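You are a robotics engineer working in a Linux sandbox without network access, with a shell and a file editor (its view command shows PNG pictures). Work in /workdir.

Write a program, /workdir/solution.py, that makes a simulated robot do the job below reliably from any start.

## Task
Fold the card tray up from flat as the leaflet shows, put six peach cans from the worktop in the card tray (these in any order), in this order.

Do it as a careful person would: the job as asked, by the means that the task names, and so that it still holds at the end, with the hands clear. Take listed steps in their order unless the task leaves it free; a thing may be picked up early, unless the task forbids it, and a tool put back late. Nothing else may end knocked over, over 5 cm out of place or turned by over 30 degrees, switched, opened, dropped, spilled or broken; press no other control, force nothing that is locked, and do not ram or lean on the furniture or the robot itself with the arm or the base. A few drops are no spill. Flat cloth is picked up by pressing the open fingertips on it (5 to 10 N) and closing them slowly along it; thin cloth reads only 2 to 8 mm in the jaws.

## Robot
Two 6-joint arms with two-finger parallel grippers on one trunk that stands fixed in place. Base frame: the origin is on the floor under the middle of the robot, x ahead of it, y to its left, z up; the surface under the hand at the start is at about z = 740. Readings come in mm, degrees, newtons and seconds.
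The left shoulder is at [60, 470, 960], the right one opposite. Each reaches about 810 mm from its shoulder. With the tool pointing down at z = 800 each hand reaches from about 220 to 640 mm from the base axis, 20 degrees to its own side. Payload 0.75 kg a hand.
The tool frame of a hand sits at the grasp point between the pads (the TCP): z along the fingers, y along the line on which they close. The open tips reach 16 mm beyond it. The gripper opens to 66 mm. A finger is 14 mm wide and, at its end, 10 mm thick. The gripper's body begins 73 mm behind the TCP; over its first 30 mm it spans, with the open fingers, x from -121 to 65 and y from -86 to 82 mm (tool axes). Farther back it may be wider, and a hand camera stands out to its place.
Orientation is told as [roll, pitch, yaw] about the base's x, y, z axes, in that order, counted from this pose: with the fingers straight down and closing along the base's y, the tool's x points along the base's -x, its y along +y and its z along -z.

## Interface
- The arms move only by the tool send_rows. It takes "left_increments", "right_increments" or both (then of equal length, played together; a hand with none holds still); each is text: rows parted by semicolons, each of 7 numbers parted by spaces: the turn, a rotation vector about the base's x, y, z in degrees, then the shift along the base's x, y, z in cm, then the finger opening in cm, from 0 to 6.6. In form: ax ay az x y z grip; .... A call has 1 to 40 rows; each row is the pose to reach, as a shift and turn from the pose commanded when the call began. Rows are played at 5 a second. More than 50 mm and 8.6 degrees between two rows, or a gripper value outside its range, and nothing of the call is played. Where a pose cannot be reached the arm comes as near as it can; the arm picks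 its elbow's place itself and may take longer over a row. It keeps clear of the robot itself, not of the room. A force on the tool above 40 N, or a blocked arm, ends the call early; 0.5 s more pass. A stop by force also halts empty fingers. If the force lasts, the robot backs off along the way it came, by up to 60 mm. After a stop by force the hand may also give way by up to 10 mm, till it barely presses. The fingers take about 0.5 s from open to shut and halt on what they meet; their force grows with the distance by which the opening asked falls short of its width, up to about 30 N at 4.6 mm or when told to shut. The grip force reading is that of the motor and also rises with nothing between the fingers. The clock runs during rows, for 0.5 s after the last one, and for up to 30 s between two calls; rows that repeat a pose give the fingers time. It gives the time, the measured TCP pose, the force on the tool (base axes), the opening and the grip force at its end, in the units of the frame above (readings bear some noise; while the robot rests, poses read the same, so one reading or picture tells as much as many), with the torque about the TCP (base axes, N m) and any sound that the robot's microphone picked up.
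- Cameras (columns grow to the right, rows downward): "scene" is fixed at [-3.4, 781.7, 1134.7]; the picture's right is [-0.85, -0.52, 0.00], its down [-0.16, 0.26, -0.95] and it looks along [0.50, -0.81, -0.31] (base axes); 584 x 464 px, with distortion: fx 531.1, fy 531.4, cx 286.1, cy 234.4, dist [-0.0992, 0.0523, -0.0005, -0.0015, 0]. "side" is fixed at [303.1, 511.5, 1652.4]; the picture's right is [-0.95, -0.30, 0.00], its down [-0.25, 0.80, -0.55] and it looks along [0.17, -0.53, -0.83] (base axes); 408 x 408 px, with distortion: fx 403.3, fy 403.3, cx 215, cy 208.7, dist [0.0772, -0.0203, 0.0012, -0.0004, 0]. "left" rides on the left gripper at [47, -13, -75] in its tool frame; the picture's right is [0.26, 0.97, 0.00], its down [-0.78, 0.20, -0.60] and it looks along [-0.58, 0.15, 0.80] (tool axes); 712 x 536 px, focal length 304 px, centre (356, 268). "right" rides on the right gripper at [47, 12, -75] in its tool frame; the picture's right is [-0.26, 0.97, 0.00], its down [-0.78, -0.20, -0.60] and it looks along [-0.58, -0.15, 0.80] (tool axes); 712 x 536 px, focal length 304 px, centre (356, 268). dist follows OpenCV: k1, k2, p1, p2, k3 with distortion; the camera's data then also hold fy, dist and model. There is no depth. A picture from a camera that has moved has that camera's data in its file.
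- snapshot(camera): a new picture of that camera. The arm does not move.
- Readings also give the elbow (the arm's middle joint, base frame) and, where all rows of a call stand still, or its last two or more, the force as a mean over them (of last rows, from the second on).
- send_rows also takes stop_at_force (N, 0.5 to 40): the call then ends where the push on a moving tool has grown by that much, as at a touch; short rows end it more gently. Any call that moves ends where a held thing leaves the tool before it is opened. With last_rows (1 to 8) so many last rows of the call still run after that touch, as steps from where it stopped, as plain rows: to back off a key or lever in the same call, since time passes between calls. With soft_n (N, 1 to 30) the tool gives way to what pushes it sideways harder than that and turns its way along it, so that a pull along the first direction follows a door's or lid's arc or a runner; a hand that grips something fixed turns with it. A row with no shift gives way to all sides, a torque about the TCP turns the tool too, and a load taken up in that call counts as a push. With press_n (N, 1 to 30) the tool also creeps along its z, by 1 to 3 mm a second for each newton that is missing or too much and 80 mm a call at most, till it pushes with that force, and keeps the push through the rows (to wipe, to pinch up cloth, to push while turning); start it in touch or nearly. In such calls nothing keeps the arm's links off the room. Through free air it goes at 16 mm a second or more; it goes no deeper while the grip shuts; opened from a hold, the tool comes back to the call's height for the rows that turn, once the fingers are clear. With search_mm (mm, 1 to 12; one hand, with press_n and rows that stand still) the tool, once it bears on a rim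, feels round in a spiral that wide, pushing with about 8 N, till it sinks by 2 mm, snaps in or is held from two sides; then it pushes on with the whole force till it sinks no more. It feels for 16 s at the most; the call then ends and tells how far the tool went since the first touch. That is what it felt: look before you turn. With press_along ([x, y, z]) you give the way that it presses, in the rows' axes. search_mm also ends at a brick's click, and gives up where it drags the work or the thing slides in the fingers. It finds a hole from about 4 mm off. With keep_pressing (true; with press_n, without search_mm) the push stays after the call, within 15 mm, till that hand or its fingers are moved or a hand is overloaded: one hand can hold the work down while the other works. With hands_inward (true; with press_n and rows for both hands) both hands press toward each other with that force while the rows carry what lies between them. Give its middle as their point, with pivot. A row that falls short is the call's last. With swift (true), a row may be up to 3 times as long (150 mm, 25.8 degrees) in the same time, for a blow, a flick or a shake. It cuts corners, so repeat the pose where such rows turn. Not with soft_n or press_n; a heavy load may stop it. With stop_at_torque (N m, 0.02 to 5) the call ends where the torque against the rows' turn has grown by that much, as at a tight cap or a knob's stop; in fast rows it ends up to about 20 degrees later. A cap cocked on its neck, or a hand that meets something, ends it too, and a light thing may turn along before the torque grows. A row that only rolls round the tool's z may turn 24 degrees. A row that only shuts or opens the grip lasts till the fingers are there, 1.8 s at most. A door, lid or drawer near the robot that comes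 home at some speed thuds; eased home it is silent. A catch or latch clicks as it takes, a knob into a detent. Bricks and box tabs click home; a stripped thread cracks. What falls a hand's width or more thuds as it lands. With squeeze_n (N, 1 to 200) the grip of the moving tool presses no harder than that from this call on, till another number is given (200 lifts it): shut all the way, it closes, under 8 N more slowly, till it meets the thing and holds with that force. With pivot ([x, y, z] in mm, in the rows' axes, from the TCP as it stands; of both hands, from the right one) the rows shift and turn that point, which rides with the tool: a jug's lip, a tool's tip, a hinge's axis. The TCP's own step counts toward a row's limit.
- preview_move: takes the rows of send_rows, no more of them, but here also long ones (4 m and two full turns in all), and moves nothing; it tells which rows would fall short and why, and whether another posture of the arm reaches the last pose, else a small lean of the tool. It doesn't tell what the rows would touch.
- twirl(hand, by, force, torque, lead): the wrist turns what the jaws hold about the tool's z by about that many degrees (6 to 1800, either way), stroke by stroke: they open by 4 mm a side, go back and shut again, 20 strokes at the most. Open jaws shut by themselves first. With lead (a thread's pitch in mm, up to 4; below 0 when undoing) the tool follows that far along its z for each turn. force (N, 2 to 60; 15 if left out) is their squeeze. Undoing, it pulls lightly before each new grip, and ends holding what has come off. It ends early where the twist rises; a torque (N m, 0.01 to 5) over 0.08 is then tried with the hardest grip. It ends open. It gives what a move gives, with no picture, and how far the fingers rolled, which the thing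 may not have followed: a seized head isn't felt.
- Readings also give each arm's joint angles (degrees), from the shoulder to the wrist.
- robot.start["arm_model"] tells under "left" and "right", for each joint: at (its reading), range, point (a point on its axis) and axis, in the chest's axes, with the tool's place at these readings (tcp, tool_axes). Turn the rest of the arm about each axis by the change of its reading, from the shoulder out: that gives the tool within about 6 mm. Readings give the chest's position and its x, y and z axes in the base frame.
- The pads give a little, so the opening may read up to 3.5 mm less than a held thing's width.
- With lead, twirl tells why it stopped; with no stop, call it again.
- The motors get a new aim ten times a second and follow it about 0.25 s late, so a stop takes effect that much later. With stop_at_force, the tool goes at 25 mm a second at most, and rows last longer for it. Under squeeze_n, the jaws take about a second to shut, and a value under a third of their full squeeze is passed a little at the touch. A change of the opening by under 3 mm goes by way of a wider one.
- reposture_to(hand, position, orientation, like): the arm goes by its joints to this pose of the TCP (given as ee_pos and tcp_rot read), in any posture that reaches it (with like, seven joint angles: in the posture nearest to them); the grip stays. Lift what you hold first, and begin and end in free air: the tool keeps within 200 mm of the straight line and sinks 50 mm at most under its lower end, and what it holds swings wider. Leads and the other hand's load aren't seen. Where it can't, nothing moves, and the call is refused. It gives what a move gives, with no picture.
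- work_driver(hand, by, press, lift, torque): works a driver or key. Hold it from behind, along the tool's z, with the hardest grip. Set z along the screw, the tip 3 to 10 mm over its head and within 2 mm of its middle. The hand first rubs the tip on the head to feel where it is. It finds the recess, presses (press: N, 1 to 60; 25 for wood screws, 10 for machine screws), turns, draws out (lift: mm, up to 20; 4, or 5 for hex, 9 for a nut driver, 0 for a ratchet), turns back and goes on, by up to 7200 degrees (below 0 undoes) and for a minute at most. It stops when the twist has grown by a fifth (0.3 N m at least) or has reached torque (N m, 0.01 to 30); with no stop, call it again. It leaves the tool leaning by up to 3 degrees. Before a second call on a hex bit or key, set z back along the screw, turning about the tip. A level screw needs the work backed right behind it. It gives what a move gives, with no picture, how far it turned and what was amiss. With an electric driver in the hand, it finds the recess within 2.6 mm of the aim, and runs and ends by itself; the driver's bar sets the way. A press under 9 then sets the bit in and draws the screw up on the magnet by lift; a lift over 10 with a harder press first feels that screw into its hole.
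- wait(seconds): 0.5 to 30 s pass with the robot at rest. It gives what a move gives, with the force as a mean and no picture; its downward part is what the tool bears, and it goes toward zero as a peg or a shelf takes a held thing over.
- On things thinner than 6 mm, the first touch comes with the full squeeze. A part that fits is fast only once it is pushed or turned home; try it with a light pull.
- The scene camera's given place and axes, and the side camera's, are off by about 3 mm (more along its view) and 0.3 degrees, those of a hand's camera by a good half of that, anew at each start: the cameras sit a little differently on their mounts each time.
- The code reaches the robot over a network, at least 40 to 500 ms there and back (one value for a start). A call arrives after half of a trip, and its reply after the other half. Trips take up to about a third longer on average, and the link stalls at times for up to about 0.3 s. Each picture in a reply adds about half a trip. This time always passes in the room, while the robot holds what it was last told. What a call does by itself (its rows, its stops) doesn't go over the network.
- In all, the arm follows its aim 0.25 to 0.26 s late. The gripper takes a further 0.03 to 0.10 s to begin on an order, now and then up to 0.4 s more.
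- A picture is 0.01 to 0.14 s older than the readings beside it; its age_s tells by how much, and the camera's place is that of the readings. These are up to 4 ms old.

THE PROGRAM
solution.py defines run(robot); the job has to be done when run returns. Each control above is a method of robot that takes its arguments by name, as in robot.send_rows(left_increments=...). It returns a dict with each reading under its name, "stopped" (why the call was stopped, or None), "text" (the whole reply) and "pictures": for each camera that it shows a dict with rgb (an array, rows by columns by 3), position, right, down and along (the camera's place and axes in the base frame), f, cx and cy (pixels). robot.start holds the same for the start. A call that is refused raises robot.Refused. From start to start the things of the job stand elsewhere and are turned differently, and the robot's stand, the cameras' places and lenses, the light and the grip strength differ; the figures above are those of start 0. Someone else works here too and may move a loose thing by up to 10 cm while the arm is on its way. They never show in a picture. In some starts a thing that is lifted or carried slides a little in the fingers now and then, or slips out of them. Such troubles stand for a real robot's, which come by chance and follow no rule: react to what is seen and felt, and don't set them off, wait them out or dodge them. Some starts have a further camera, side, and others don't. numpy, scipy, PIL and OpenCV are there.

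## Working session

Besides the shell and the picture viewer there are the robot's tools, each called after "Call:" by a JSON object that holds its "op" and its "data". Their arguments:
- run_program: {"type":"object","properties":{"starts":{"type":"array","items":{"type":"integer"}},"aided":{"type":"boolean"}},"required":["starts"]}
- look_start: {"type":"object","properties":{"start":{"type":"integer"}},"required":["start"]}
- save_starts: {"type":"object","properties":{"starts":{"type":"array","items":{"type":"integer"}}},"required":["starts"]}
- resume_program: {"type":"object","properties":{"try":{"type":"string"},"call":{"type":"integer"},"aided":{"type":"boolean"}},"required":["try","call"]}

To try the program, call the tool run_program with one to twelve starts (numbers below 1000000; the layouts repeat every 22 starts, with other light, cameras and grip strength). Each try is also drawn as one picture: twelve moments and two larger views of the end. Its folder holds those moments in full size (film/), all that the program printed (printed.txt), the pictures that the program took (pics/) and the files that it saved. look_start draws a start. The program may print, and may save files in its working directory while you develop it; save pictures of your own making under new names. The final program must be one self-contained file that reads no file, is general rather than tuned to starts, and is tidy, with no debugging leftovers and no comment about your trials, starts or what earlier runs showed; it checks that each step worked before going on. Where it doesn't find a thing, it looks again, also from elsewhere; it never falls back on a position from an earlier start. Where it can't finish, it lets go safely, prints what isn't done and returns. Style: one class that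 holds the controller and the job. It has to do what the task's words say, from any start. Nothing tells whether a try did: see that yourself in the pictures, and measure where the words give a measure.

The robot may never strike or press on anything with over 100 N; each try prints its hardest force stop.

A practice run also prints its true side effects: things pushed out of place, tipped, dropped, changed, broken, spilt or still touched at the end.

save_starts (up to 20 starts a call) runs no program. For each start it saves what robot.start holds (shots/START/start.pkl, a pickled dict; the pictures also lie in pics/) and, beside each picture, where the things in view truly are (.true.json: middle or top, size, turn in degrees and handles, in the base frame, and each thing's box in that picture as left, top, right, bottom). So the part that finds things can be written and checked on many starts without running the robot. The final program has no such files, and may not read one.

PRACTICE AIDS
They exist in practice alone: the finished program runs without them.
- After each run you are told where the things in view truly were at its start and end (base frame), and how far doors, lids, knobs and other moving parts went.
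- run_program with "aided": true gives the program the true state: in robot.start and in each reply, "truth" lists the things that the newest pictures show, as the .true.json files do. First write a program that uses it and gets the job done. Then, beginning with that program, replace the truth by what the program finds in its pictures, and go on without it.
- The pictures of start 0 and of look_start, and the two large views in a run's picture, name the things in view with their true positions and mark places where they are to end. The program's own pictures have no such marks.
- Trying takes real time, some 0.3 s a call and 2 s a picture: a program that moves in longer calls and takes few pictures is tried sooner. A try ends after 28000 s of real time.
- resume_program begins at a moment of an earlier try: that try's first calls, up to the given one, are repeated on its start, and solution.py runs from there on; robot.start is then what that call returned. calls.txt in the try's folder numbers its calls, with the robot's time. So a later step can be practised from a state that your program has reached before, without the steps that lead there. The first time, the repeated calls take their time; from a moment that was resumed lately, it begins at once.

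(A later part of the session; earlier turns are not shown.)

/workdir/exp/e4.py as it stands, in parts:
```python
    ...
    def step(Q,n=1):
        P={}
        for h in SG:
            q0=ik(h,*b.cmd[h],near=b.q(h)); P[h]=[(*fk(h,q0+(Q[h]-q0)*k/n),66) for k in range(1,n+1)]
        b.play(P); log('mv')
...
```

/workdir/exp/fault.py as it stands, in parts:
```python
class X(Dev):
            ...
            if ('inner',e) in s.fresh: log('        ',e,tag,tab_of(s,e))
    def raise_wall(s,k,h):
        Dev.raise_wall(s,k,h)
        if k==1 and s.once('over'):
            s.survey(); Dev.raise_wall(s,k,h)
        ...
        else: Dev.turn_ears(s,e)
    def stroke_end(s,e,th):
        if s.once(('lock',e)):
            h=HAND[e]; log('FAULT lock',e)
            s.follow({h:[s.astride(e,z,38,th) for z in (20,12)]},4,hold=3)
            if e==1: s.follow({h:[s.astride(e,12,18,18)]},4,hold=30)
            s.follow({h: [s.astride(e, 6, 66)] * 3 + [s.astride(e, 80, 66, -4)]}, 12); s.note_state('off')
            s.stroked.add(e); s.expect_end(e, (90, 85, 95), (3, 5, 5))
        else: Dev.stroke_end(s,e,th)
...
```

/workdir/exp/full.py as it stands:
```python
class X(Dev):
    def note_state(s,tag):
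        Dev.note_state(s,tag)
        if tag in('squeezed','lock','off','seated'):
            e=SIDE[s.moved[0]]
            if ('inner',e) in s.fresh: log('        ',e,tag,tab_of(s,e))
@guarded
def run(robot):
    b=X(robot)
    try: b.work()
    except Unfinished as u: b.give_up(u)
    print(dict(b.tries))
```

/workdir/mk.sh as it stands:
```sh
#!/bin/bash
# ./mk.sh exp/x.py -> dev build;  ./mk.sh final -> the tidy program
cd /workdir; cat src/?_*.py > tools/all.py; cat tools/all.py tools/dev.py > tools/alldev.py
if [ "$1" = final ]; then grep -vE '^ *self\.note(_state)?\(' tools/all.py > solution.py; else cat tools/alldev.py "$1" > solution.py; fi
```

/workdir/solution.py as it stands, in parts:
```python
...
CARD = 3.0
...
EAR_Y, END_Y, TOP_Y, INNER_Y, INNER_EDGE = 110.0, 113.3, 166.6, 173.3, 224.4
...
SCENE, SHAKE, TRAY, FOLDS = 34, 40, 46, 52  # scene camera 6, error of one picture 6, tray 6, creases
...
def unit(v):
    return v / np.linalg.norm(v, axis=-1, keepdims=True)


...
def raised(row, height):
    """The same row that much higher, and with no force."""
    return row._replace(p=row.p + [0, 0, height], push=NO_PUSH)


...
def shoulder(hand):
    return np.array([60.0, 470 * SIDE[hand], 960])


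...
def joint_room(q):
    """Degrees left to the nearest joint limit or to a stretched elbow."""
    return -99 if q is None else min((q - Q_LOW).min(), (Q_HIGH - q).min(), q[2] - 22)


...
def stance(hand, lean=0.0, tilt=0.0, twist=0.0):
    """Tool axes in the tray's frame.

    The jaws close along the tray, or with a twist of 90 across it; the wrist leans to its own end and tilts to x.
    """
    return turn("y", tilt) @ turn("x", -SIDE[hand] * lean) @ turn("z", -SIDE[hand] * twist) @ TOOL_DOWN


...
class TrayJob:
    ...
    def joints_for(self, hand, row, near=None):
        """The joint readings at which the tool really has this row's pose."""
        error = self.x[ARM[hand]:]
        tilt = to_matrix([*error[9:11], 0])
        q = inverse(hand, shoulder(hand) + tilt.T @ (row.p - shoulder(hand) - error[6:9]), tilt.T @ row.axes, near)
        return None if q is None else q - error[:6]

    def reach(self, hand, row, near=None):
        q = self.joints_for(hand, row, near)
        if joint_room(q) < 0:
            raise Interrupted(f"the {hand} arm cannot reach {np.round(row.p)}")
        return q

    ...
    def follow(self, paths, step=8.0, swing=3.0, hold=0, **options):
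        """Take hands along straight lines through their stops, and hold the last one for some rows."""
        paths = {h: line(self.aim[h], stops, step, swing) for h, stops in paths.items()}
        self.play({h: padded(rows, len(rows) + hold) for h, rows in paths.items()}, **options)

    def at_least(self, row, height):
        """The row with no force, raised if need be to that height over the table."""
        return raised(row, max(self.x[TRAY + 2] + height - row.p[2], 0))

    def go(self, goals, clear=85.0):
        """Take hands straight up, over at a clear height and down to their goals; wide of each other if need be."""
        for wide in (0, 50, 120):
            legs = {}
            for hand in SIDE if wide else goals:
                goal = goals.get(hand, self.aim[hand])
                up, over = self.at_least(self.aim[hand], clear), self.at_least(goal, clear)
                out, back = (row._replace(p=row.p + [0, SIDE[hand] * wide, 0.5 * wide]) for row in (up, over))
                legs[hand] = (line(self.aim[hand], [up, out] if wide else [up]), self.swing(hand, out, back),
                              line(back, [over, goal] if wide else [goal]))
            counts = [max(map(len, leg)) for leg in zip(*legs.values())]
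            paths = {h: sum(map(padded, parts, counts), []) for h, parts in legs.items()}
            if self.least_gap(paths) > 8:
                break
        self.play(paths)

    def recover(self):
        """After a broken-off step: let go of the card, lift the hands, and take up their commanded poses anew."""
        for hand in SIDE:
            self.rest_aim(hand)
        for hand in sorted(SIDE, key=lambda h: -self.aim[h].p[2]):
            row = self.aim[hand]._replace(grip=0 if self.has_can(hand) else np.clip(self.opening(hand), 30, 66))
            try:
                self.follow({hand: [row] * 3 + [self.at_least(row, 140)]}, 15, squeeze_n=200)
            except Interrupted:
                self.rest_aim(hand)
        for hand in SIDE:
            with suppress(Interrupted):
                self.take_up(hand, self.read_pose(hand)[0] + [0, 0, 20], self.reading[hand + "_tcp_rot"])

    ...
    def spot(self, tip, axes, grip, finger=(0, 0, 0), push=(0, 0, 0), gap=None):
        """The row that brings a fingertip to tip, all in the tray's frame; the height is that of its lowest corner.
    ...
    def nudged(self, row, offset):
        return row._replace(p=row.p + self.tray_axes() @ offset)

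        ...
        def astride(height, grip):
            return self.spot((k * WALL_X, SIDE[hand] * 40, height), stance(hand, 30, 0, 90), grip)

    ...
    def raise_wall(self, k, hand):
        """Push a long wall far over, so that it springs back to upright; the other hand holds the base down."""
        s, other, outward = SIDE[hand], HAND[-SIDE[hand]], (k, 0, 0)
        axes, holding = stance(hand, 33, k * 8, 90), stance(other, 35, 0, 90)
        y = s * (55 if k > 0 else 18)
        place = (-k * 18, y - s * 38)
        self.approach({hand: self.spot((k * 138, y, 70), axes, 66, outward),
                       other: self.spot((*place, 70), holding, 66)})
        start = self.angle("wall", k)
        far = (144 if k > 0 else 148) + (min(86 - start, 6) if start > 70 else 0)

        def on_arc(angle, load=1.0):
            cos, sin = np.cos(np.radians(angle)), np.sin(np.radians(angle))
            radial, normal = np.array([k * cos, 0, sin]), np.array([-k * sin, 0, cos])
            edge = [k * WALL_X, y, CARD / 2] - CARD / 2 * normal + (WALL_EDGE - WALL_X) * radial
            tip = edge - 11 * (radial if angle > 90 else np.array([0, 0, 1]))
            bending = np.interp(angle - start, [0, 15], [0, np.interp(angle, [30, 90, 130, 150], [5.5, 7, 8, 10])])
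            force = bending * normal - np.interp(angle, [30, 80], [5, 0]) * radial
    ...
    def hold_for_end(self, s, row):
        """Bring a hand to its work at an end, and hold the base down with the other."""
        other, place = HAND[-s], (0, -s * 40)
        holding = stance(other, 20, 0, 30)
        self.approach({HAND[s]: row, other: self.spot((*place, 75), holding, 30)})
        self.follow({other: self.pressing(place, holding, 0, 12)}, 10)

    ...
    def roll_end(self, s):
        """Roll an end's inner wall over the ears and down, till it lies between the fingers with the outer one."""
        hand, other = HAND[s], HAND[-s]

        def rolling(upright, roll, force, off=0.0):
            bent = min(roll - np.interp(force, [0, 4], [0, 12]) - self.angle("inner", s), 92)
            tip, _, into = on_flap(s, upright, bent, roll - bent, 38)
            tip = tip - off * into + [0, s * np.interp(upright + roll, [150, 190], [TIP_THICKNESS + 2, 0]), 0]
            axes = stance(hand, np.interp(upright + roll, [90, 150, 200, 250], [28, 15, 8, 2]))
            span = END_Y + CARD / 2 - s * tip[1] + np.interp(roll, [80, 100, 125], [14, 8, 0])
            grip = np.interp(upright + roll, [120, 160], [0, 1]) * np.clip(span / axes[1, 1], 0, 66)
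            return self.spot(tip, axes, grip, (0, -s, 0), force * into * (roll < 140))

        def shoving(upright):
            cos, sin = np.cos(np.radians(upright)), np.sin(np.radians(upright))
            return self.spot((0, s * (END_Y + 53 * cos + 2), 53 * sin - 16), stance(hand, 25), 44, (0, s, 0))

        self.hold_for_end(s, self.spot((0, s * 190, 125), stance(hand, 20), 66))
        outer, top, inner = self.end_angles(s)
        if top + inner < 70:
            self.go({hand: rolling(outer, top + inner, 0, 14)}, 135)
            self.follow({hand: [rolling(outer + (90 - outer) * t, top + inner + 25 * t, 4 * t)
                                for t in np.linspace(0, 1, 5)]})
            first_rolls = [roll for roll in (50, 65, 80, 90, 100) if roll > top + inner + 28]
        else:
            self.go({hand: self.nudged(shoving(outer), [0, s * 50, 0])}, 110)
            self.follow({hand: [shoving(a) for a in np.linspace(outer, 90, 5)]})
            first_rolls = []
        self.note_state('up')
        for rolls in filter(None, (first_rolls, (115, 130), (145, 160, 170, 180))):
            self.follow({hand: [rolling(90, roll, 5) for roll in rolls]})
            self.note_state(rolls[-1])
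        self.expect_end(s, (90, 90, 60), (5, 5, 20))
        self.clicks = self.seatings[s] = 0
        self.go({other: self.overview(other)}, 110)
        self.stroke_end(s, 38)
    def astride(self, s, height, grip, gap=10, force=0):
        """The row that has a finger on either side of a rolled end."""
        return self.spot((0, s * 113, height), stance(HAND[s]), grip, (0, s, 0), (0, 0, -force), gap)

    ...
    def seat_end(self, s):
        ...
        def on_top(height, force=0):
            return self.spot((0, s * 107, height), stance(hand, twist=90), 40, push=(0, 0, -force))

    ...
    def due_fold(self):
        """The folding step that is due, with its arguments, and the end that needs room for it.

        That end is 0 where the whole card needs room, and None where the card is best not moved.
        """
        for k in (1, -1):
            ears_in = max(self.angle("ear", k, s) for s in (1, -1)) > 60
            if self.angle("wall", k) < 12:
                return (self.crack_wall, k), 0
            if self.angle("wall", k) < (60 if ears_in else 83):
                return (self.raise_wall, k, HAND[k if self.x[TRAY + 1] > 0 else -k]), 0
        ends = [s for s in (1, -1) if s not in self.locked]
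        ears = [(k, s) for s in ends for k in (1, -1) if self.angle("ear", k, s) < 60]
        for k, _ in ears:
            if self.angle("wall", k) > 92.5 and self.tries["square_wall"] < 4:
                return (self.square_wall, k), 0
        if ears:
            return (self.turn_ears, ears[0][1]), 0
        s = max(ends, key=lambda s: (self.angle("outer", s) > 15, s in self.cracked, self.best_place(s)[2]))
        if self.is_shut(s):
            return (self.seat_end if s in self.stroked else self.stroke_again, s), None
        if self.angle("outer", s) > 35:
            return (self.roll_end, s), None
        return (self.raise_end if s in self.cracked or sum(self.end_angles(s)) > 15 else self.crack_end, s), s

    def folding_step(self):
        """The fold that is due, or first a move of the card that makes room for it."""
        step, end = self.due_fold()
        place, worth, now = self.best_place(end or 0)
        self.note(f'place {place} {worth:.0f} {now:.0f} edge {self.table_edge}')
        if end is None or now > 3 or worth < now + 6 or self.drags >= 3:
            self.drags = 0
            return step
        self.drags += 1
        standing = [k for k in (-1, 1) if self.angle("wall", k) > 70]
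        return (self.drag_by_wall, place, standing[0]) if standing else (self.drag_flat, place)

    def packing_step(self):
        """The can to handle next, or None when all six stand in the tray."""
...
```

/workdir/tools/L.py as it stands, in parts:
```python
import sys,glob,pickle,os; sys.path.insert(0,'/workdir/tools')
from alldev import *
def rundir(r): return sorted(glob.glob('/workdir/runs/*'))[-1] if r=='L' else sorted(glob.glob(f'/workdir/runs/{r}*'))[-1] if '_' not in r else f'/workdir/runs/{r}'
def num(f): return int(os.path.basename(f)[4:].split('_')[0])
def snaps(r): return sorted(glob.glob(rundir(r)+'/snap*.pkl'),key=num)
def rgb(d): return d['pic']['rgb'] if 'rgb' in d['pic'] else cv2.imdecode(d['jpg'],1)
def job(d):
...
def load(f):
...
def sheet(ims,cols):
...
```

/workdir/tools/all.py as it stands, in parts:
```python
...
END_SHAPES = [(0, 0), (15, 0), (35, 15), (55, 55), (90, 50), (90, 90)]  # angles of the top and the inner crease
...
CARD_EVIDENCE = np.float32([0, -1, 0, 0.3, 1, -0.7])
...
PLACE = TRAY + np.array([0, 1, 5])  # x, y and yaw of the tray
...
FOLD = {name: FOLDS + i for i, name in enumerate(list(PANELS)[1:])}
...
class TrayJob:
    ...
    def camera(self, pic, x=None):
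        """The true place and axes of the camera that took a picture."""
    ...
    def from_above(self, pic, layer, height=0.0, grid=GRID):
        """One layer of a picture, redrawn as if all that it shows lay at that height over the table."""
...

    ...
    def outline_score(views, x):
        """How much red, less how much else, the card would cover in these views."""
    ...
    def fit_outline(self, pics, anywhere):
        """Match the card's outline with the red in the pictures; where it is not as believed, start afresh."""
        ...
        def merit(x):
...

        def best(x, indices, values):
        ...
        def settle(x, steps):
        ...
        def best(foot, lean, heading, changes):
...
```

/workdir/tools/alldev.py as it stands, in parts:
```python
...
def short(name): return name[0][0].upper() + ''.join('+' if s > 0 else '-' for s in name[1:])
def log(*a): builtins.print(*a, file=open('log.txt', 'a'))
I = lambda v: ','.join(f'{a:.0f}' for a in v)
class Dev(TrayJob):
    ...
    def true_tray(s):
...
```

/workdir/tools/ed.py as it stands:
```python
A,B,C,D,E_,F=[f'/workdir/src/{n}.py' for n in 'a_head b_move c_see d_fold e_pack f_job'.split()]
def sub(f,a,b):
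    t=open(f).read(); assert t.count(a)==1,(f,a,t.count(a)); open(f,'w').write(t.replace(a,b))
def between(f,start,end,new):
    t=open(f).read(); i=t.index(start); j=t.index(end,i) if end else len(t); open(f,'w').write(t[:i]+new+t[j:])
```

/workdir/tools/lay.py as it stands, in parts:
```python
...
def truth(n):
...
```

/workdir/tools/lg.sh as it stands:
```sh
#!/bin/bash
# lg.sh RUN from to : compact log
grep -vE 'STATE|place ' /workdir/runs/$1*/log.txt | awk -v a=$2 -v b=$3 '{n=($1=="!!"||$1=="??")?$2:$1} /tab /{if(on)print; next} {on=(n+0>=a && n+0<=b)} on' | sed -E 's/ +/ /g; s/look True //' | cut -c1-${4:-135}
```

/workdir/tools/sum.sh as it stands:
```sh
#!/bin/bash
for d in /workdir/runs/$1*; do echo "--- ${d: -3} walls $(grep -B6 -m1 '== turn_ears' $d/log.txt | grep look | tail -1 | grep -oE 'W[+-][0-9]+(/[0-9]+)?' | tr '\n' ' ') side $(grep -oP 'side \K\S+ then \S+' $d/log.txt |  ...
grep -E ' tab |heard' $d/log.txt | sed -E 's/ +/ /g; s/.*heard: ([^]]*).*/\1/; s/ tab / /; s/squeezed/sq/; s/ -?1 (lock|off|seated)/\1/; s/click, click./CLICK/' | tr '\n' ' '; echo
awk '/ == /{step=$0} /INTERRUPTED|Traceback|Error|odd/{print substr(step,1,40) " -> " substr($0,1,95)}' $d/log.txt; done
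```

```bash
cd /workdir; tools/lg.sh 066_start141 303 475 175 | grep -v '^ *!!' | sed -E 's/W\+[0-9/]+ W-[0-9/]+ //; s/E[+-][+-]-?[0-9/]+ ?//g' | cut -c1-140
```

```text
 304 up l(0,98,91) lag(-0,2,-0) F8 g10 | 382,-46,9 T+19 I+21
 306 100 l(-0,99,43) lag(-0,-3,4) F7 g56 | 381,-46,9 O+83 T+84 I+27
 308 130 l(0,99,28) lag(-0,-3,2) F6 g39 | 381,-46,9 O+88 T+98 I+36
 310 180 l(1,105,27) lag(-1,5,-10) F9 g18 | 382,-47,9 T+96 I+64
 315 off l(1,114,81) lag(-1,1,-1) F4 g66 | 383,-52,9 W+86 O+52 T+54 I+47
 1 off tab -10.9/-70.97
319 at 380,-53,8 err [-3. -0.6 0. -0.6] O+53/52 T+73/54 I+95/47 
319 == roll_end (1,)
323 at 379,-53,8 err [-3.8 -0.6 0. -0.6] O+54/52 T+72/54 I+95/47 
326 INTERRUPTED stopped in row 8 (left hand): the force on the tool passed its limit at 40 N (the readings are from after the stop); the com
334 at 386,-60,8 err [-3.3 0.2 0. -0.6] O+54/52 T+71/54 I+95/46 
334 == roll_end (1,)
338 at 385,-60,8 err [-3.8 -0.1 0. -0.6] O+54/52 T+71/54 I+95/46 
341 INTERRUPTED stopped in row 9 (right hand): the force on the tool passed its limit at 40 N (the readings are from after the stop); the co
349 at 392,-73,8 err [-4.2 -0.1 0. -0.5] O+54/52 T+71/54 I+95/42 
349 == roll_end (1,)
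353 at 392,-73,8 err [-4.5 -0.5 0. -0.5] O+54/52 T+50/54 I+95/42 
356 INTERRUPTED stopped in row 10 (right hand): the force on the tool passed its limit at 40 N (the readings are from after the stop); the c
364 at 401,-83,7 err [-3.4 -0.3 -1. -0.4] O+54/52 T+55/54 I+98/40 
370 cans 402,-336(-3,-3) 411,282(-4,0) 570,-324(-3,-1) 561,243(-2,0) 300,-345(-3,1) 324,297(-2,-3)
370 == roll_end (1,)
374 at 400,-83,7 err [-3.8 -0.4 -1. -0.4] O+54/52 T+36/54 I+98/40 
377 INTERRUPTED stopped in row 8 (right hand): the force on the tool passed its limit at 40 N (the readings are from after the stop); the co
385 at 407,-92,6 err [-3.4 -0.8 -0. 0.2] O+54/52 T+38/54 I+96/39 
385 == roll_end (1,)
389 at 406,-92,6 err [-3.8 -0.7 -0. 0.2] O+54/52 T+38/54 I+96/39 
392 INTERRUPTED stopped in row 9 (right hand): the force on the tool passed its limit at 40 N (the readings are from after the stop); the co
400 at 414,-98,6 err [-3.5 0.3 -0. -0.3] O+54/52 T+39/54 I+96/40 
406 cans 405,-351(-3,-2) 561,243(-2,0) 570,-324(-3,-1) 411,282(-4,0) 300,-345(-3,1) 324,297(-2,-3)
406 == roll_end (1,)
410 at 413,-98,6 err [-3.8 -0. -0. -0.3] O+54/52 T+39/54 I+96/40 
413 INTERRUPTED stopped in row 9 (right hand): the force on the tool passed its limit at 40 N (the readings are from after the stop); the co
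421 at 421,-105,5 err [-3.7 -0.6 -1. -0.1] O+54/52 T+39/54 I+96/39 
421 == roll_end (1,)
425 at 421,-105,5 err [-4. -0.8 -1. -0.1] O+53/52 T+39/54 I+95/39 
 429 up l(1,98,51) lag(-1,-3,-2) F10 g44 | 426,-105,4 O+84 
 431 130 l(1,101,35) lag(-1,-4,2) F10 g35 | 426,-105,4 T+68 I+68
 433 180 l(2,107,33) lag(-2,3,-14) F9 g14 | 426,-106,4 O+89 T+83 I+83
 436 astride l(1,96,12) lag(-1,-2,-0) F14 g38 | 426,-107,5 T+79 I+68
 438 squeezed l(-0,107,11) lag(0,-1,1) F10 g8 | 425,-108,4 T+70 I+110
 1 squeezed tab 0.5/-0.05
 441 lock l(0,108,9) lag(-0,-0,-8) F24 g9 | 425,-107,4 T+80 I+100
 1 lock tab 0.5/1.03
 445 off l(-0,115,79) lag(0,0,1) F3 g66 | 428,-110,4 
 1 off tab -0.7/0.96
449 at 425,-111,4 err [-3.5 -1.5 0. 0.4] O+90/90 T+85/80 I+95/99 
455 cans 405,-366(-4,-2) 561,243(-2,0) 570,-324(-3,-1) 411,282(-4,0) 300,-345(-3,1) 324,297(-2,-3)
455 == seat_end (1,)
458 at 424,-112,4 err [-4. -1.6 0.1 0.4] O+90/90 T+85/80 I+95/99 
 460 seated l(1,109,56) lag(-1,-2,-0) F18 g40 | 428,-110,4 T+88 I+91
 1 seated tab -0.8/1.91
461 INTERRUPTED the left arm cannot reach [416. -5. 870.]
463 INTERRUPTED the left arm cannot reach [417. -4. 870.]
465 INTERRUPTED the left arm cannot reach [417. -5. 870.]
467 INTERRUPTED the left arm cannot reach [417. -5. 870.]
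469 INTERRUPTED the left arm cannot reach [417. -5. 870.]
471 INTERRUPTED the left arm cannot reach [417. -6. 870.]
```

```bash
cd /workdir; python - <<'E'
import sys; sys.path.insert(0,'tools')
from ed import *
between(D,'        def shoving(upright):','        self.hold_for_end(s, self.spot((0, s * 190','''        def shoving(upright, force):
            cos, sin = np.cos(np.radians(upright)), np.sin(np.radians(upright))
            axes = stance(hand, np.interp(upright, [50, 90], [36, 25]))
            tip = (0, s * (END_Y + 40 * cos + CARD / 2), 40 * sin - CARD)
            return self.spot(tip, axes, 44, (0, s, 0), (0, -s * force * sin, force * cos))

''')
sub(D,'''            self.go({hand: self.nudged(shoving(outer), [0, s * 50, 0])}, 110)
            self.follow({hand: [shoving(a) for a in np.linspace(outer, 90, 5)]})
''','''            beside = self.nudged(shoving(outer, 0), [0, s * 8, 0])
            self.go({hand: self.nudged(beside, [0, s * 30, 42])}, 120)
            self.follow({hand: [beside] + [shoving(a, 4) for a in np.linspace(outer, 90, 7)]})
''')
sub(D,'''        """Roll an end's inner wall over the ears and down, till it lies between the fingers with the outer one."""
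''','''        """Roll an end's inner wall over the ears and down, till it lies between the fingers with the outer one.

        An end that has sprung open is too far bent to be pushed upright by its inner wall; its outer one is shoved.
        """
''')
between(B,'    def at_least(','    def go(','''    def at_least(self, hand, row, height):
        """The row with no force, raised if need be to that height over the table and drawn in to stay in reach."""
        row = raised(row, max(self.x[TRAY + 2] + height - row.p[2], 0))
        drawn = (row._replace(p=row.p + d * unit((shoulder(hand) - row.p) * [1, 1, 0])) for d in (0, 10, 20, 40))
        return next((one for one in drawn if joint_room(self.joints_for(hand, one)) > 0), row)

''')
sub(B,'self.at_least(self.aim[hand], clear), self.at_least(goal, clear)','self.at_least(hand, self.aim[hand], clear), self.at_least(hand, goal, clear)')
sub(B,'self.at_least(row, 140)','self.at_least(hand, row, 140)')
sub(F,'''        if end is None or now > 3 or worth < now + 6 or self.drags >= 3:
''','''        needless = now > 3 or worth < now + 6 or end is None and self.tries[step[0].__name__] < 4
        if needless or self.drags >= 3:
''')
sub(F,'and None where the card is best not moved.','and None where it is moved only if the step keeps failing.')
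sub(D,'''            return self.spot((0, s * 107, height), stance(hand, twist=90), 40, push=(0, 0, -force))''','''            return self.spot((0, s * 107, height), stance(hand, twist=90), 40, push=(0, 0, -force))''')
t=open('exp/fault.py').read()
i=t.index('    def raise_wall'); j=t.index('    def stroke_end'); t=t[:i]+t[j:]
t=t.replace("if e==1: s.follow({h:[s.astride(e,12,18,18)]},4,hold=30)","if e==1: s.follow({h:[s.astride(e,12,0,14)]},4,hold=20); s.follow({h:[s.astride(e,30,24)]},4)")
t=t.replace("    def stroke_end","    def packing_step(s): return None\n    def stroke_end")
open('exp/fault.py','w').write(t)
E
./mk.sh exp/fault.py; sed -i 's/(144 if k > 0 else 148)/(150 if k > 0 else 154)/' solution.py; awk 'length>120' src/*.py
```

```text
(no output)
```

Call:
{"op": "run_program", "data": {"starts": [138,139], "aided": true}}

```text
start 138: the program ran to its end; ended at 1300 s after 484 calls; force stops 0; side effects: none; picture: runs/067_start138/film.png
truly, at the start (base frame, mm): card tray middle [428.0, -63.0, 741.0], turned -77.0 degrees; peach can middle [373.0, -305.0, 785.0], turned -82.0 degrees; card tray inside top [432.0, -62.0, 743.0], turned -77.0 degrees; peach can middle [583.0, -380.0, 785.0], turned -161.0 degrees; peach can middle [457.0, -343.0, 785.0], turned -70.0 degrees; peach can middle [368.0, 236.0, 785.0], turned -137.0 degrees; peach can middle [463.0, 235.0, 785.0], turned -96.0 degrees; peach can middle [609.0, 246.0, 785.0], turned -64.0 degrees; card tray right front ear middle [361.0, -227.0, 741.0], turned to 0.0 degrees (shut 90.0, open 0.0); card tray left front ear middle [297.0, 55.0, 741.0], turned to 0.0 degrees (shut 90.0, open 0.0); card tray right outer wall middle [459.0, -200.0, 741.0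], turned to 0.0 degrees (shut 90.0, open 0.0); card tray right wall top middle [466.0, -229.0, 741.0], turned to 0.0 degrees (shut 90.0, open 0.0); card tray right inner wall middle [472.0, -258.0, 741.0], turned to 0.0 degrees (shut 90.0, open 0.0); card tray left wall top middle [391.0, 102.0, 741.0], turned to 0.0 degrees (shut 90.0, open 0.0); card tray left outer wall middle [397.0, 73.0, 741.0], turned to 0.0 degrees (shut 90.0, open 0.0); card tray left inner wall middle [384.0, 131.0, 741.0], turned to 0.0 degrees (shut 90.0, open 0.0)
truly, at the end (base frame, mm): card tray middle [401.0, -109.0, 741.0], turned -85.0 degrees; peach can middle [373.0, -305.0, 785.0], turned -82.0 degrees; card tray inside top [405.0, -108.0, 743.0], turned -85.0 degrees; peach can middle [583.0, -380.0, 785.0], turned -161.0 degrees; peach can middle [457.0, -343.0, 785.0], turned -70.0 degrees; peach can middle [366.0, 243.0, 785.0], turned -133.0 degrees; peach can middle [464.0, 246.0, 785.0], turned -98.0 degrees; peach can middle [609.0, 246.0, 785.0], turned -64.0 degrees; card tray right wall top middle [410.0, -219.0, 795.0], turned to 88.8 degrees (shut 90.0, open 0.0); card tray right outer wall middle [410.0, -222.0, 768.0], turned to 89.5 degrees (shut 90.0, open 0.0); card tray left wall top middle [393.0, 1.0, 795.0], turned to 88.5 degrees (shut 90.0, open 0.0); card tray right inner wall middle [410.0, -215.0, 769.0], turned to 90.4 degrees (shut 90.0, open 0.0); tank lid middle [403.0, -624.0, 760.0], turned -90.0 degrees; card tray left outer wall middle [392.0, 5.0, 768.0], turned to 89.5 degrees (shut 90.0, open 0.0); card tray left inner wall middle [393.0, -3.0, 769.0], turned to 90.7 degrees (shut 90.0, open 0.0); ice tube middle [523.0, -620.0, 799.0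], turned -75.0 degrees
truly, parts that move: card tray right front ear turns from 90 (shut) to 0 (open) degrees: 0 at the start, -70 to 145.9 on the way, 89.6 at the end; card tray left front ear turns from 90 (shut) to 0 (open) degrees: 0 at the start, -70 to 150.9 on the way, 89.6 at the end; card tray right outer wall turns from 90 (shut) to 0 (open) degrees: 0 at the start, -0.2 to 90.5 on the way, 89.5 at the end; card tray right wall top turns from 90 (shut) to 0 (open) degrees: 0 at the start, 0 to 98.9 on the way, 88.8 at the end; card tray right inner wall turns from 90 (shut) to 0 (open) degrees: 0 at the start, -0.1 to 108.4 on the way, 90.4 at the end; card tray left wall top turns from 90 (shut) to 0 (open) degrees: 0 at the start, -0.1 to 99.2 on the way, 88.5 at the end; card tray left outer wall turns from 90 (shut) to 0 (open) degrees: 0 at the start, -0.1 to 90.5 on the way, 89.5 at the end; card tray left inner wall turns from 90 (shut) to 0 (open) degrees: 0 at the start, -0.1 to 110.4 on the way, 90.7 at the end
{'drag_flat': 1, 'crack_wall': 4, 'raise_wall': 2, 'square_wall': 2, 'turn_ears': 3, 'drag_by_wall': 2, 'crack_end': 2, 'raise_end': 2, 'roll_end': 3, 'seat_end': 4, 'recover': 2, 'stroke_again': 1}

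start 139: the program ran to its end; ended at 1118 s after 457 calls; force stops 0; side effects: none; picture: runs/067_start139/film.png
truly, at the start (base frame, mm): card tray middle [496.0, 26.0, 741.0], turned -91.0 degrees; peach can middle [359.0, 276.0, 785.0], turned -133.0 degrees; card tray inside top [500.0, 25.0, 743.0], turned -91.0 degrees; peach can middle [641.0, 269.0, 785.0], turned -63.0 degrees; peach can middle [550.0, -295.0, 785.0], turned -149.0 degrees; peach can middle [459.0, 314.0, 785.0], turned -72.0 degrees; peach can middle [373.0, -352.0, 785.0], turned -105.0 degrees; peach can middle [456.0, -316.0, 785.0], turned -74.0 degrees; card tray left front ear middle [396.0, 171.0, 741.0], turned to 0.0 degrees (shut 90.0, open 0.0); card tray left wall top middle [498.0, 195.0, 741.0], turned to 0.0 degrees (shut 90.0, open 0.0); card tray left inner wall middle [498.0, 225.0, 741.0], turned to 0.0 degrees (shut 90.0, open 0.0); card tray left outer wall middle [498.0, 166.0, 741.0], turned to 0.0 degrees (shut 90.0, open 0.0); card tray front wall middle [393.0, 27.0, 741.0], turned to 0.0 degrees (shut 90.0, open 0.0); card tray left back ear middle [600.0, 169.0, 741.0], turned to 0.0 degrees (shut 90.0, open 0.0); card tray right front ear middle [393.0, -118.0, 741.0], turned to 0.0 degrees (shut 90.0, open 0.0); card tray back wall middle [599.0, 24.0, 741.0], turned to 0.0 degrees (shut 90.0, open 0.0)
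truly, at the end (base frame, mm): card tray middle [415.0, -22.0, 741.0], turned -91.0 degrees; peach can middle [358.0, 282.0, 785.0], turned -133.0 degrees; card tray inside top [419.0, -22.0, 743.0], turned -91.0 degrees; peach can middle [641.0, 269.0, 785.0], turned -63.0 degrees; peach can middle [550.0, -295.0, 785.0], turned -149.0 degrees; peach can middle [459.0, 314.0, 785.0], turned -72.0 degrees; peach can middle [373.0, -352.0, 785.0], turned -105.0 degrees; peach can middle [456.0, -316.0, 785.0], turned -74.0 degrees; card tray right wall top middle [414.0, -132.0, 795.0], turned to 88.8 degrees (shut 90.0, open 0.0); card tray left wall top middle [417.0, 89.0, 795.0], turned to 88.7 degrees (shut 90.0, open 0.0); card tray right outer wall middle [414.0, -135.0, 768.0], turned to 89.5 degrees (shut 90.0, open 0.0); card tray left outer wall middle [417.0, 92.0, 768.0], turned to 89.5 degrees (shut 90.0, open 0.0); card tray right inner wall middle [414.0, -128.0, 769.0], turned to 90.5 degrees (shut 90.0, open 0.0); card tray left inner wall middle [417.0, 85.0, 769.0], turned to 90.6 degrees (shut 90.0, open 0.0); tank lid middle [403.0, -574.0, 760.0], turned -90.0 degrees; card tray left back ear middle [460.0, 88.0, 768.0], turned to 89.6 degrees (shut 90.0, open 0.0)
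truly, parts that move: card tray left front ear turns from 90 (shut) to 0 (open) degrees: 0 at the start, -67.4 to 148.3 on the way, 89.6 at the end; card tray left wall top turns from 90 (shut) to 0 (open) degrees: 0 at the start, -0.1 to 98.7 on the way, 88.7 at the end; card tray left inner wall turns from 90 (shut) to 0 (open) degrees: 0 at the start, -0.1 to 110.5 on the way, 90.6 at the end; card tray left outer wall turns from 90 (shut) to 0 (open) degrees: 0 at the start, -0.1 to 90.5 on the way, 89.5 at the end; card tray front wall turns from 90 (shut) to 0 (open) degrees: 0 at the start, 0 to 157.4 on the way, 89.7 at the end; card tray left back ear turns from 90 (shut) to 0 (open) degrees: 0 at the start, -73.2 to 147.9 on the way, 89.6 at the end; card tray right front ear turns from 90 (shut) to 0 (open) degrees: 0 at the start, -67.4 to 147.2 on the way, 89.6 at the end; card tray back wall turns from 90 (shut) to 0 (open) degrees: 0 at the start, 0 to 159.2 on the way, 88.8 at the end
{'drag_flat': 1, 'crack_wall': 5, 'raise_wall': 2, 'square_wall': 2, 'turn_ears': 2, 'crack_end': 2, 'raise_end': 2, 'roll_end': 3, 'seat_end': 3, 'drag_by_wall': 1, 'stroke_again': 1}
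```

```bash
cd /workdir; tools/sum.sh 067 | cut -c1-400; grep -hE '==|FAULT' runs/067_start138/log.txt | tr -s ' ' | cut -c1-50 | tr '\n' ';'; grep -h -A14 '== square' runs/067*/log.txt | grep -E '==|look' | grep -oE '== sq.*|W[+-][0-9]+(/[0-9]+)?' | tr '\n' ' '
```

```text
--- 138 walls W+90/90 W-90/90  side 
off -6.1/-78.92  -1 sq 0.5/0.10 CLICK lock 0.4/1.06 off -0.8/1.02 seated -0.8/2.03 off -1.2/-0.18 seated -1.2/-0.13  1 sq 0.4/-0.14 CLICK lock 0.4/1.04 off -0.7/1.00 seated -0.7/2.05 
306 == seat_end (-1,) -> 309 INTERRUPTED the tray has moved
317 == turn_ears (1,) -> 321 INTERRUPTED the tray has moved
--- 139 walls W+90/89 W-91/90  side 
off -5.0/-80.46  -1 sq 0.5/-0.04 CLICK lock 0.5/1.07 off -0.8/1.05 seated -0.7/2.06 off -0.9/-0.17 seated -1.0/-0.14  1 sq 0.5/-0.12 CLICK lock 0.5/1.03 off -0.7/0.96 seated -0.7/2.03 
25 == drag_flat (array([396., -35., 5.]),);45 == crack_wall (1,);63 == crack_wall (1,);81 == raise_wall (1, 'right');103 == crack_wall (-1,);121 == crack_wall (-1,);139 == raise_wall (-1, 'left');161 == square_wall (1,);173 == square_wall (-1,);185 == turn_ears (1,);210 == turn_ears (-1,);235 == drag_by_wall (array([420., -25., 0.]), -1);247 == crack_end (-1,);264 == raise_end (-1,);284 == roll_end (-1,);FAULT lock -1;306 == seat_end (-1,);317 == turn_ears (1,);329 == roll_end (-1,);357 == seat_end (-1,);367 == drag_by_wall (array([ 396., -100., 5.]), -1;379 == crack_end (1,);396 == raise_end (1,);416 == roll_end (1,);FAULT lock 1;440 == seat_end (1,);450 == stroke_again (1,);468 == seat_end (1,);== square_wall (1,) W+96/95 W-95/94 W+90 W-95/94 == square_wall (-1,) W+90/90 W-95/94 W+90/90 W-90/90 W+90/90 W-90/90 W+89/89 W-90/90 W+89/89 W-89/89 W+89/89 W-89/89 == square_wall (1,) W+95/95 W-95/94 W+90/89 W-94/94 == square_wall (-1,) W+89/89 W-94/94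 W+90/89 W-91/90 W+90/89 W-91/90 W+89/88 W-91/90 W+89/88 W-88/88 W+89 W-88/88 
```

```bash
cd /workdir; tools/lg.sh 067_start138 300 334 220 | grep -v '^ *!!' | cut -c1-200; cd tools; cat > t_push.py <<'E'
from L import *
import re
for r in sorted(sum((glob.glob(f'/workdir/runs/{p}*') for p in sys.argv[1:]),[])):
    steps=[(int(m[1]),m[2]) for m in re.finditer(r'^(\d+) == (\w+ .{0,12})',open(r+'/log.txt').read(),re.M)]
    end=min([n for n,s in steps if 'pack' in s]+[9999]); known=[]; out=[]
    for f in snaps(os.path.basename(r)):
        if num(f)>end: break
        for t in pickle.load(open(f,'rb'))['raw']:
            if t['name']!='peach can': continue
            c=np.array(t['centre'][:2]); d=[np.linalg.norm(c-k) for k in known]
            if not d or min(d)>40: known.append(c)
            elif min(d)>1.5: out.append(f"{num(f)}:{[s for n,s in steps if n<num(f)][-1]}{c-known[np.argmin(d)]}"); known[np.argmin(d)]=c
    print(r[-3:],*out)
E
python t_push.py 067 065 066
```

```text
 302 off r(1,-116,80) lag(-1,0,-0) F4 g66 | 426,-12,0 E+-88 E--87 O-52 T-55 I-36
 -1 off tab -6.1/-78.92
306 at 424,-16,-0 err [-1.8 -4.1 0.1 -0.4] W+90 W-89/89 E++87/86 E-+89/88 E+-89/88 E--86/87 O-88/52 T-85/55 I-95/36
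306 == seat_end (-1,)
309 at 424,-50,-0 err [ -1.8 -37.6 0.1 -0.1] W+90/89 W-89/89 E++16 E-+89/88 E+-89/88 E--86/86 O-87/48 T-86/62 I-95/40
309 INTERRUPTED the tray has moved
317 at 424,-49,-0 err [ -1.3 -36.4 0.1 -0.3] W+90 W-89/89 E++17/86 E-+89/88 E+-83/88 E--82/86 O-87/48 T-32/55 I-11/36
317 == turn_ears (1,)
321 at 424,-16,-0 err [-1.5 -3.1 0.1 -0.3] W+90/89 W-89 E++87/86 E-+89/88 E+-83/88 E--82/86 O-76/48 T-6/55 I-1/36
321 INTERRUPTED the tray has moved
329 at 424,-16,-0 err [-1.1 -3.2 0.1 -0.3] W+90 W-89/89 E++87/86 E-+89/88 E+-83/88 E--82/86 O-48/48 T-49/55 I-43/36
329 == roll_end (-1,)
333 at 424,-16,-0 err [-1.3 -2.6 0.1 -0.3] W+90/89 W-89/89 E++87/86 E-+89/88 E+-83 E--82 O-48/48 T-50/55 I-42/36
133
137
140 259:roll_end (-1,)[0. 4.]
158
141 347:roll_end (1,)[ 2. -6.] 362:roll_end (1,)[ 2. -9.] 383:roll_end (1,)[ 2. -9.] 398:roll_end (1,)[ 1. -7.] 419:roll_end (1,)[ 1. -6.] 433:roll_end (1,)[ 0. -2.] 438:roll_end (1,)[ 0. -7.]
142 330:roll_end (-1,)[2. 6.] 330:roll_end (-1,)[0. 2.] 345:roll_end (-1,)[ 1. 10.] 345:roll_end (-1,)[1. 8.] 361:roll_end (-1,)[0. 4.] 361:roll_end (-1,)[-1.  3.] 370:roll_end (-1,)[0. 7.] 370:roll_end (-1,)[-1.  7.]
138 302:roll_end (-1,)[0. 2.] 346:roll_end (-1,)[-2.  7.] 346:roll_end (-1,)[1. 9.]
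139 319:roll_end (-1,)[-1.  6.]
```

```bash
cd /workdir/tools; cat > t_out.py <<'E'
from L import *
import re
def groups(r):
    T=open(rundir(r)+'/log.txt').read(); ns=[int(n) for n in re.findall(r'^(\d+) look',T,re.M)]; fs={num(f):f for f in snaps(r)}
    for n in ns:
        g=[n]
        while 'scene' not in fs[g[0]]: g.insert(0,g[0]-1)
        yield n,[fs[i] for i in g]
def prior(r,fs):
    L=[load(f) for f in fs]; j=job(L[0][1]); j.truth=L[-1][1]['truth']; j.fresh=set().union(*[d['fresh'] for _,d in L])
    j.tries=Counter(crack_wall=1); j.locked=set()
    for s in (1,-1):
        st=[f for f in glob.glob(rundir(r)+'/state*.pkl') if int(f.split('state')[-1][:-4])<num(fs[0])]
        if st: j.locked=pickle.load(open(max(st,key=lambda f:int(f.split('state')[-1][:-4])),'rb'))['locked']
    return j,[p for p,_ in L]
def show(j,tag):
    e=j.x[PLACE]-j.true_tray()[[0,1,3]]
    return f"{tag} {I(e)} "+' '.join(f"{short(k)}{j.x[i]:.0f}/{j.truth[k]:.0f}" for k,i in FOLD.items() if k in j.fresh and abs(j.x[i]-j.truth[k])>(8 if k[0] in('wall','outer') else 25))
if __name__=='__main__':
    r=sys.argv[1]; lo,hi=map(int,sys.argv[2:4])
    for n,fs in groups(r):
        if lo<=n<=hi:
            j,pics=prior(r,fs); a=show(j,'pre'); t=time.time(); j.fit_outline(pics,False); t=time.time()-t; b=show(j,'out'); c=sum(map(j.fit_card,pics[::-1])); print(n,a,'|',b,'|',show(j,'fit'),c,f'{t:.1f}s')
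E
python t_out.py 067_start138 300 334; python - <<'E'
from t_out import *
n,fs=[g for g in groups('067_start138') if g[0]==306][0]; j,pics=prior('067_start138',fs)
views=[(j.camera(p)[0],j.from_above(p,CARD_EVIDENCE[p['kind']])) for p in pics]
x=j.x.copy(); print([round(j.outline_score([v],x)) for v in views])
for k in FOLD:
    if k in j.truth: x[FOLD[k]]=j.truth[k]
x[PLACE]=j.true_tray()[[0,1,3]]; print([round(j.outline_score([v],x)) for v in views])
sheet([cv2.resize(np.uint8((np.dstack([v[1]]*3)[40:170,90:310]+1)*127),None,fx=2,fy=2) for v in views],3)
E
```

```text
306 pre -5,-6,-0 O-90/52 T-85/55 I-95/36 | out -1,-21,-1 O-80/52 T-85/55 I-95/36 | fit -2,-4,-0 O-88/52 T-85/55 I-95/36 522 1.6s
309 pre -2,-4,-0 O-88/48 I-95/40 | out -3,-33,0 O-88/48 I-95/40 | fit -2,-38,-0 O-87/48 I-95/40 267 1.3s
317 pre -1,-37,-0 E++16/86 O-87/48 T-86/55 I-95/36 | out -1,-27,-0 E++16/86 O-87/48 | fit -1,-36,-0 E++17/86 O-87/48 I-11/36 401 1.8s
321 pre -1,-36,-0 E++17/86 O-87/48 I-11/36 | out -2,-5,-1 O-75/48 T-5/55 I-0/36 | fit -1,-3,-0 O-76/48 T-6/55 I-1/36 261 2.1s
329 pre -1,-3,-0 O-76/48 T-6/55 I-1/36 | out -1,-3,-0 O-25/48 | fit -1,-3,-0  665 2.3s
333 pre -1,-3,-0  | out -1,-3,-0  | fit -1,-3,-0  268 2.0s
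[676, 533, 537]
[777, 563, 582]
```

View /workdir/v/a.png

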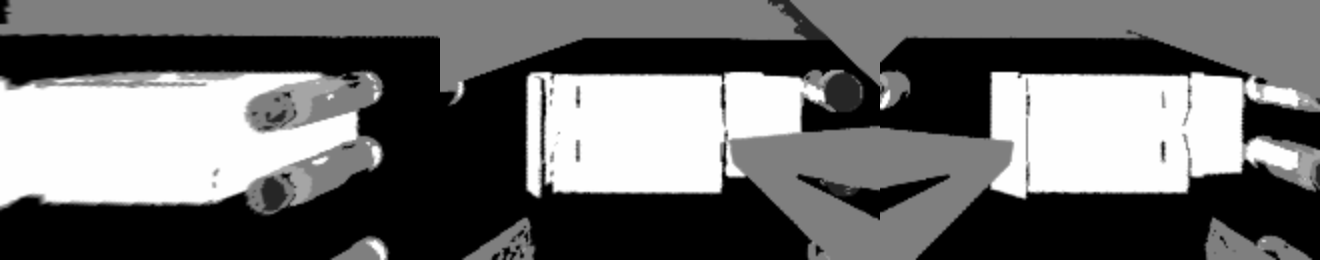

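```bash
cd /workdir; python - <<'E'
import sys; sys.path.insert(0,'tools')
from ed import *
between(C,'''        x = settle(self.x, (4, 2))
''','''        if self.outline_score(views, x) > self''','''        def bend(x):
            for name, i in movable.items():
                if name[0] == "wall":
                    x = best(x, [i], range(0, 111, 5))
                elif name[0] == "ear":
                    x = best(x, [i], range(-45, 91, 15))
                elif name[0] == "outer":
                    x = best(x, [i, i + 1, i + 2], [(a, *b) for a in range(0, 91, 15) for b in END_SHAPES])
                    for j in (i, i + 1, i + 2):
                        x = best(x, [j], np.maximum(x[j] + np.array([-10, -5, 5, 10]), 0))
            return x

        def search(x):
            return settle(bend(settle(bend(settle(x, (24, 24, 16, 16, 8, 8, 4, 2))), (4, 2, 1))), (2, 1))

        near = settle(self.x, (4, 2))
        if anywhere:
            near = best(near, PLACE, [*product(range(270, 660, 35), range(-210, 211, 35), range(-80, 81, 16))])
        x = search(near)
        if merit(x) > merit(self.x) + 5:
            x = max(x, search(bend(self.x)), key=merit)
''')
E
./mk.sh exp/full.py; cd tools; python t_out.py 067_start138 300 310; python t_out.py 067_start139 290 330; python t_out.py 066_start141 315 335; python t_out.py 066_start142 290 330;python t_out.py 061_start114 190 215;  python t_out.py 061_start118 370 420
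```

```text
306 pre -5,-6,-0 O-90/52 T-85/55 I-95/36 | out -5,-6,-0 O-35/52 | fit -2,-4,-0  679 3.9s
309 pre -2,-4,-0 O-88/48 I-95/40 | out -2,-4,-0 O-40/48 | fit -2,-4,-0 I-65/40 310 4.6s
302 pre -4,-14,1 O-90/52 T-85/56 I-95/33 | out -2,-2,1 T-85/56 I-95/33 | fit -3,1,1 I-91/33 597 4.6s
306 pre -3,1,1 I-91/33 | out -3,1,1 I-91/33 | fit -3,1,1 I-91/33 234 1.9s
330 pre -6,-2,-0  | out -6,-2,-0  | fit -3,1,0  630 4.6s
319 pre -5,5,-0 O+90/52 T+85/54 I+95/47 | out -5,5,-0 T+85/54 I+95/47 | fit -3,-1,-1 I+95/47 520 5.5s
323 pre -3,-1,-1 I+95/47 | out -3,-1,-1 I+95/47 | fit -4,-1,-1 I+95/47 214 5.1s
334 pre -10,7,-1 I+95/46 | out -10,7,-1 I+95/46 | fit -3,0,-1 I+95/46 507 4.2s
295 pre 8,-2,-0  | out 8,-2,-0  | fit 5,2,-0  601 5.3s
299 pre 5,2,-0  | out 5,2,-0  | fit 5,2,-0  296 1.9s
317 pre 4,-16,-0 O-90/52 T-85/55 I-95/34 | out 4,-16,-0 O-75/52 I-85/34 | fit 5,0,-0 I-84/34 472 3.3s
321 pre 5,1,-0  | out 5,1,-0  | fit 5,1,-0  249 3.4s
193 pre 14,-6,-1  | out 1,1,-1  | fit 7,-1,-0  484 4.1s
197 pre 7,-1,-0  | out 7,-1,-0  | fit 7,-1,-0  237 3.9s
212 pre -8,16,12 E-+85/5 | out 2,-1,0 E-+85/5 | fit 2,-1,0 E-+87/5 607 5.2s
215 pre 2,-1,0 E-+87/5 | out 2,-1,0 E-+87/5 | fit 1,-0,0 E-+87/5 200 1.8s
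375 pre -3,-13,1 T+85/51 | out -3,-13,1 O+75/85 T+15/51 I+0/90 | fit 9,-12,-1 O+72/85 T+13/51 I+-2/90 39 3.6s
383 pre 18,52,7 O+90/52 T+90/54 I+90/64 | out 1,15,-1 O+75/52 T+90/54 I+90/64 | fit 3,1,0 T+89/54 I+90/64 321 3.2s
387 pre 0,16,1 T+92/54 I+92/64 O-73/90 | out 0,16,1 T+92/54 I+92/64 O-73/90 | fit 0,16,1 T+92/54 I+92/64 O-73/90 150 4.4s
402 pre -2,23,1 O+77/52 T+92/53 I+92/64 O-73/90 | out 1,15,1 O+77/52 T+92/53 I+92/64 O-73/90 | fit -1,15,1 O+76/52 T+92/53 I+92/64 O-74/90 339 4.1s
406 pre -1,15,1 T+92/53 I+92/64 O-74/90 | out -1,15,1 T+92/53 I+92/64 O-74/90 | fit -1,15,1 T+92/53 I+92/64 O-74/90 205 4.1s
```

```bash
cd /workdir/tools; cat > t_err.py <<'E'
import sys,glob,re,numpy as np
for f in sorted(sum((glob.glob(f'/workdir/runs/{p}*/log.txt') for p in sys.argv[1:]),[])):
    ph='flat'; D={}
    for l in open(f):
        m=re.search(r'== (raise_wall|turn_ears|crack_end|pack_can)',l)
        if m: ph=m[1]
        m=re.search(r'look True .*err \[([^\]]*)\]',l)
        if m: D.setdefault(ph,[]).append([float(v) for v in m[1].split()])
    print(f.split('/')[-2][-3:],*[f"{k[:7]} "+','.join(f'{v[np.abs(v[:,i]).argmax(),i]:.0f}' for i in (0,1,3)) for k,v in ((k,np.array(v)) for k,v in D.items())],sep=' | ')
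E
python t_err.py 061 064 065 066 067; ../tools/lg.sh 066_start142 185 300 200 | grep -E ' at |==' | cut -c1-110 | head -24
```

```text
114 | flat -4,-1,-1 | raise_w 7,-2,-1 | turn_ea 7,-1,-0 | crack_e 2,2,-3
115 | flat 3,-11,0 | raise_w 4,-1,1 | turn_ea 4,-1,0 | crack_e 4,3,1
116 | flat -5,3,-1 | raise_w -4,-2,-0 | turn_ea -4,-2,-1 | crack_e -4,-6,-1 | pack_ca -3,-6,-1
117 | flat -6,3,1 | raise_w -6,3,1 | turn_ea -6,3,1 | crack_e -6,4,1 | pack_ca -2,3,0
118 | flat -2,3,0 | raise_w -2,2,1 | turn_ea -3,10,1 | crack_e 39,75,67
119 | flat -3,-2,0 | raise_w -4,2,1 | turn_ea -3,1,1 | crack_e -4,5,1 | pack_ca -4,1,1
120 | flat 4,1,0 | raise_w 7,1,-0 | turn_ea 7,1,-0 | crack_e 7,3,1 | pack_ca 8,-1,-0
121 | flat -2,-6,-1 | raise_w 2,-1,0 | turn_ea 2,-1,-0 | crack_e 3,2,-0 | pack_ca 2,-3,0
136 | flat 1,-2,-1 | raise_w 1,-3,-1 | turn_ea 3,-4,-1 | crack_e 2,-3,-2 | pack_ca 1,-3,-0
133 | flat -8,2,1 | raise_w -8,1,1 | turn_ea -8,3,0 | crack_e -8,2,1 | pack_ca -7,1,0
137 | flat 5,3,1 | raise_w 6,3,1 | turn_ea 8,4,1 | crack_e 6,3,1 | pack_ca 5,3,1
140 | flat -1,-4,0 | raise_w -1,3,1 | turn_ea 3,5,1 | crack_e -3,3,-1 | pack_ca 2,3,1
158 | flat 1,9,-1 | raise_w 1,1,0 | turn_ea 5,4,0 | crack_e 2,2,-1 | pack_ca 2,-1,0
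141 | flat -4,-3,0 | raise_w -4,-2,0 | turn_ea -4,-4,-0 | crack_e -4,-2,-1 | pack_ca -3,-1,-0
142 | flat 5,2,-0 | raise_w 5,2,-1 | turn_ea 8,3,-1 | crack_e 7,3,-1 | pack_ca 5,0,-0
138 | flat 4,-5,-1 | raise_w -3,-4,-1 | turn_ea -3,-6,-1 | crack_e -3,-38,-1
139 | flat -5,-5,1 | raise_w -5,1,1 | turn_ea -4,3,1 | crack_e -3,1,1
188 at 403,-39,-1 err [ 4.8 1. -0. -0.4] W+89/89 W-89/88 E++-27/-26 E-+-17/-18 E+--25/-26 E---4/-18
188 == turn_ears (1,)
191 at 403,-39,-1 err [ 4.8 1. -0. -0.4] W+89/89 W-89/88 E++-27/-26 E-+-18/-18 E+--25 E---16/-18
194 at 403,-39,-1 err [ 5. 0.8 -0. -0.3] W+89/89 W-89/88 E++-27/-26 E-+-18/-18 E+--25 E---17/-18
198 at 403,-39,-1 err [ 4.9 0.8 -0. -0.3] W+89 W-89/88 E++-27/-26 E-+-18/-18 E+--25/-26 E---17/-18
198 == turn_ears (1,)
202 at 403,-39,-1 err [ 4.9 0.9 -0. -0.4] W+89/89 W-89/88 E++-27/-26 E-+-18/-18 E+--25 E---16
211 at 403,-38,-1 err [ 4.4 0.8 -0. -0.4] W+86/86 W-89/88 E++86/86 E-+-18/-18 E+--25 E---16
219 at 404,-39,-1 err [ 4.8 -0.1 0. -0.3] W+86/86 W-86/86 E++86/86 E-+86/87 E+--25 E---16
223 at 402,-41,-2 err [ 7.2 3.1 -0. 0.4] W+86 W-86/86 E++86/86 E-+85/87 E+--26/-26 E---16/-18
223 == turn_ears (-1,)
226 at 401,-41,-2 err [ 6.1 2.6 -0. 0.3] W+86/86 W-86/86 E++86 E-+85/87 E+--26/-26 E---16/-18
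229 at 399,-42,-2 err [ 4. 2. -0. 0.3] W+86/86 W-86/86 E++86 E-+85/87 E+--25/-26 E---17/-18
233 at 399,-42,-2 err [4. 1.6 0. 0.3] W+86 W-86/86 E++86/86 E-+85/87 E+--26/-26 E---17/-18
233 == turn_ears (-1,)
237 at 399,-43,-2 err [4.1 1.3 0. 0.4] W+86/86 W-86/86 E++86/86 E-+85/87 E+--26 E---17/-18
246 at 399,-42,-2 err [ 5. 2. 0. -0.6] W+86/86 W-86/86 E++86/86 E-+85/87 E+-85 E---17/-17
254 at 399,-41,-2 err [ 5. 2.6 0. -0.6] W+86/86 W-84/84 E++86/86 E-+85/87 E+-85/87 E--87
258 at 398,-39,-2 err [ 8. -0.3 -0. -0.5] W+86 W-84/84 E++86/86 E-+85/87 E+-85/86 E--87/87
258 == crack_end (-1,)
261 at 397,-39,-2 err [ 7.3 0.1 -0. -0.6] W+86/86 W-84/84 E++86 E-+85/87 E+-85/86 E--87/87
275 at 397,-36,-1 err [ 4.6 2.2 -1. -0.1] W+86 W-84/84 E++86/86 E-+85/86 E+-86/86 E--87/87 T-13/8
275 == raise_end (-1,)
279 at 396,-36,-1 err [ 4.3 1.8 -1. -0.1] W+86/86 W-84 E++86/86 E-+85/86 E+-85/86 E--87/87 T-12/8 I-0/4
```

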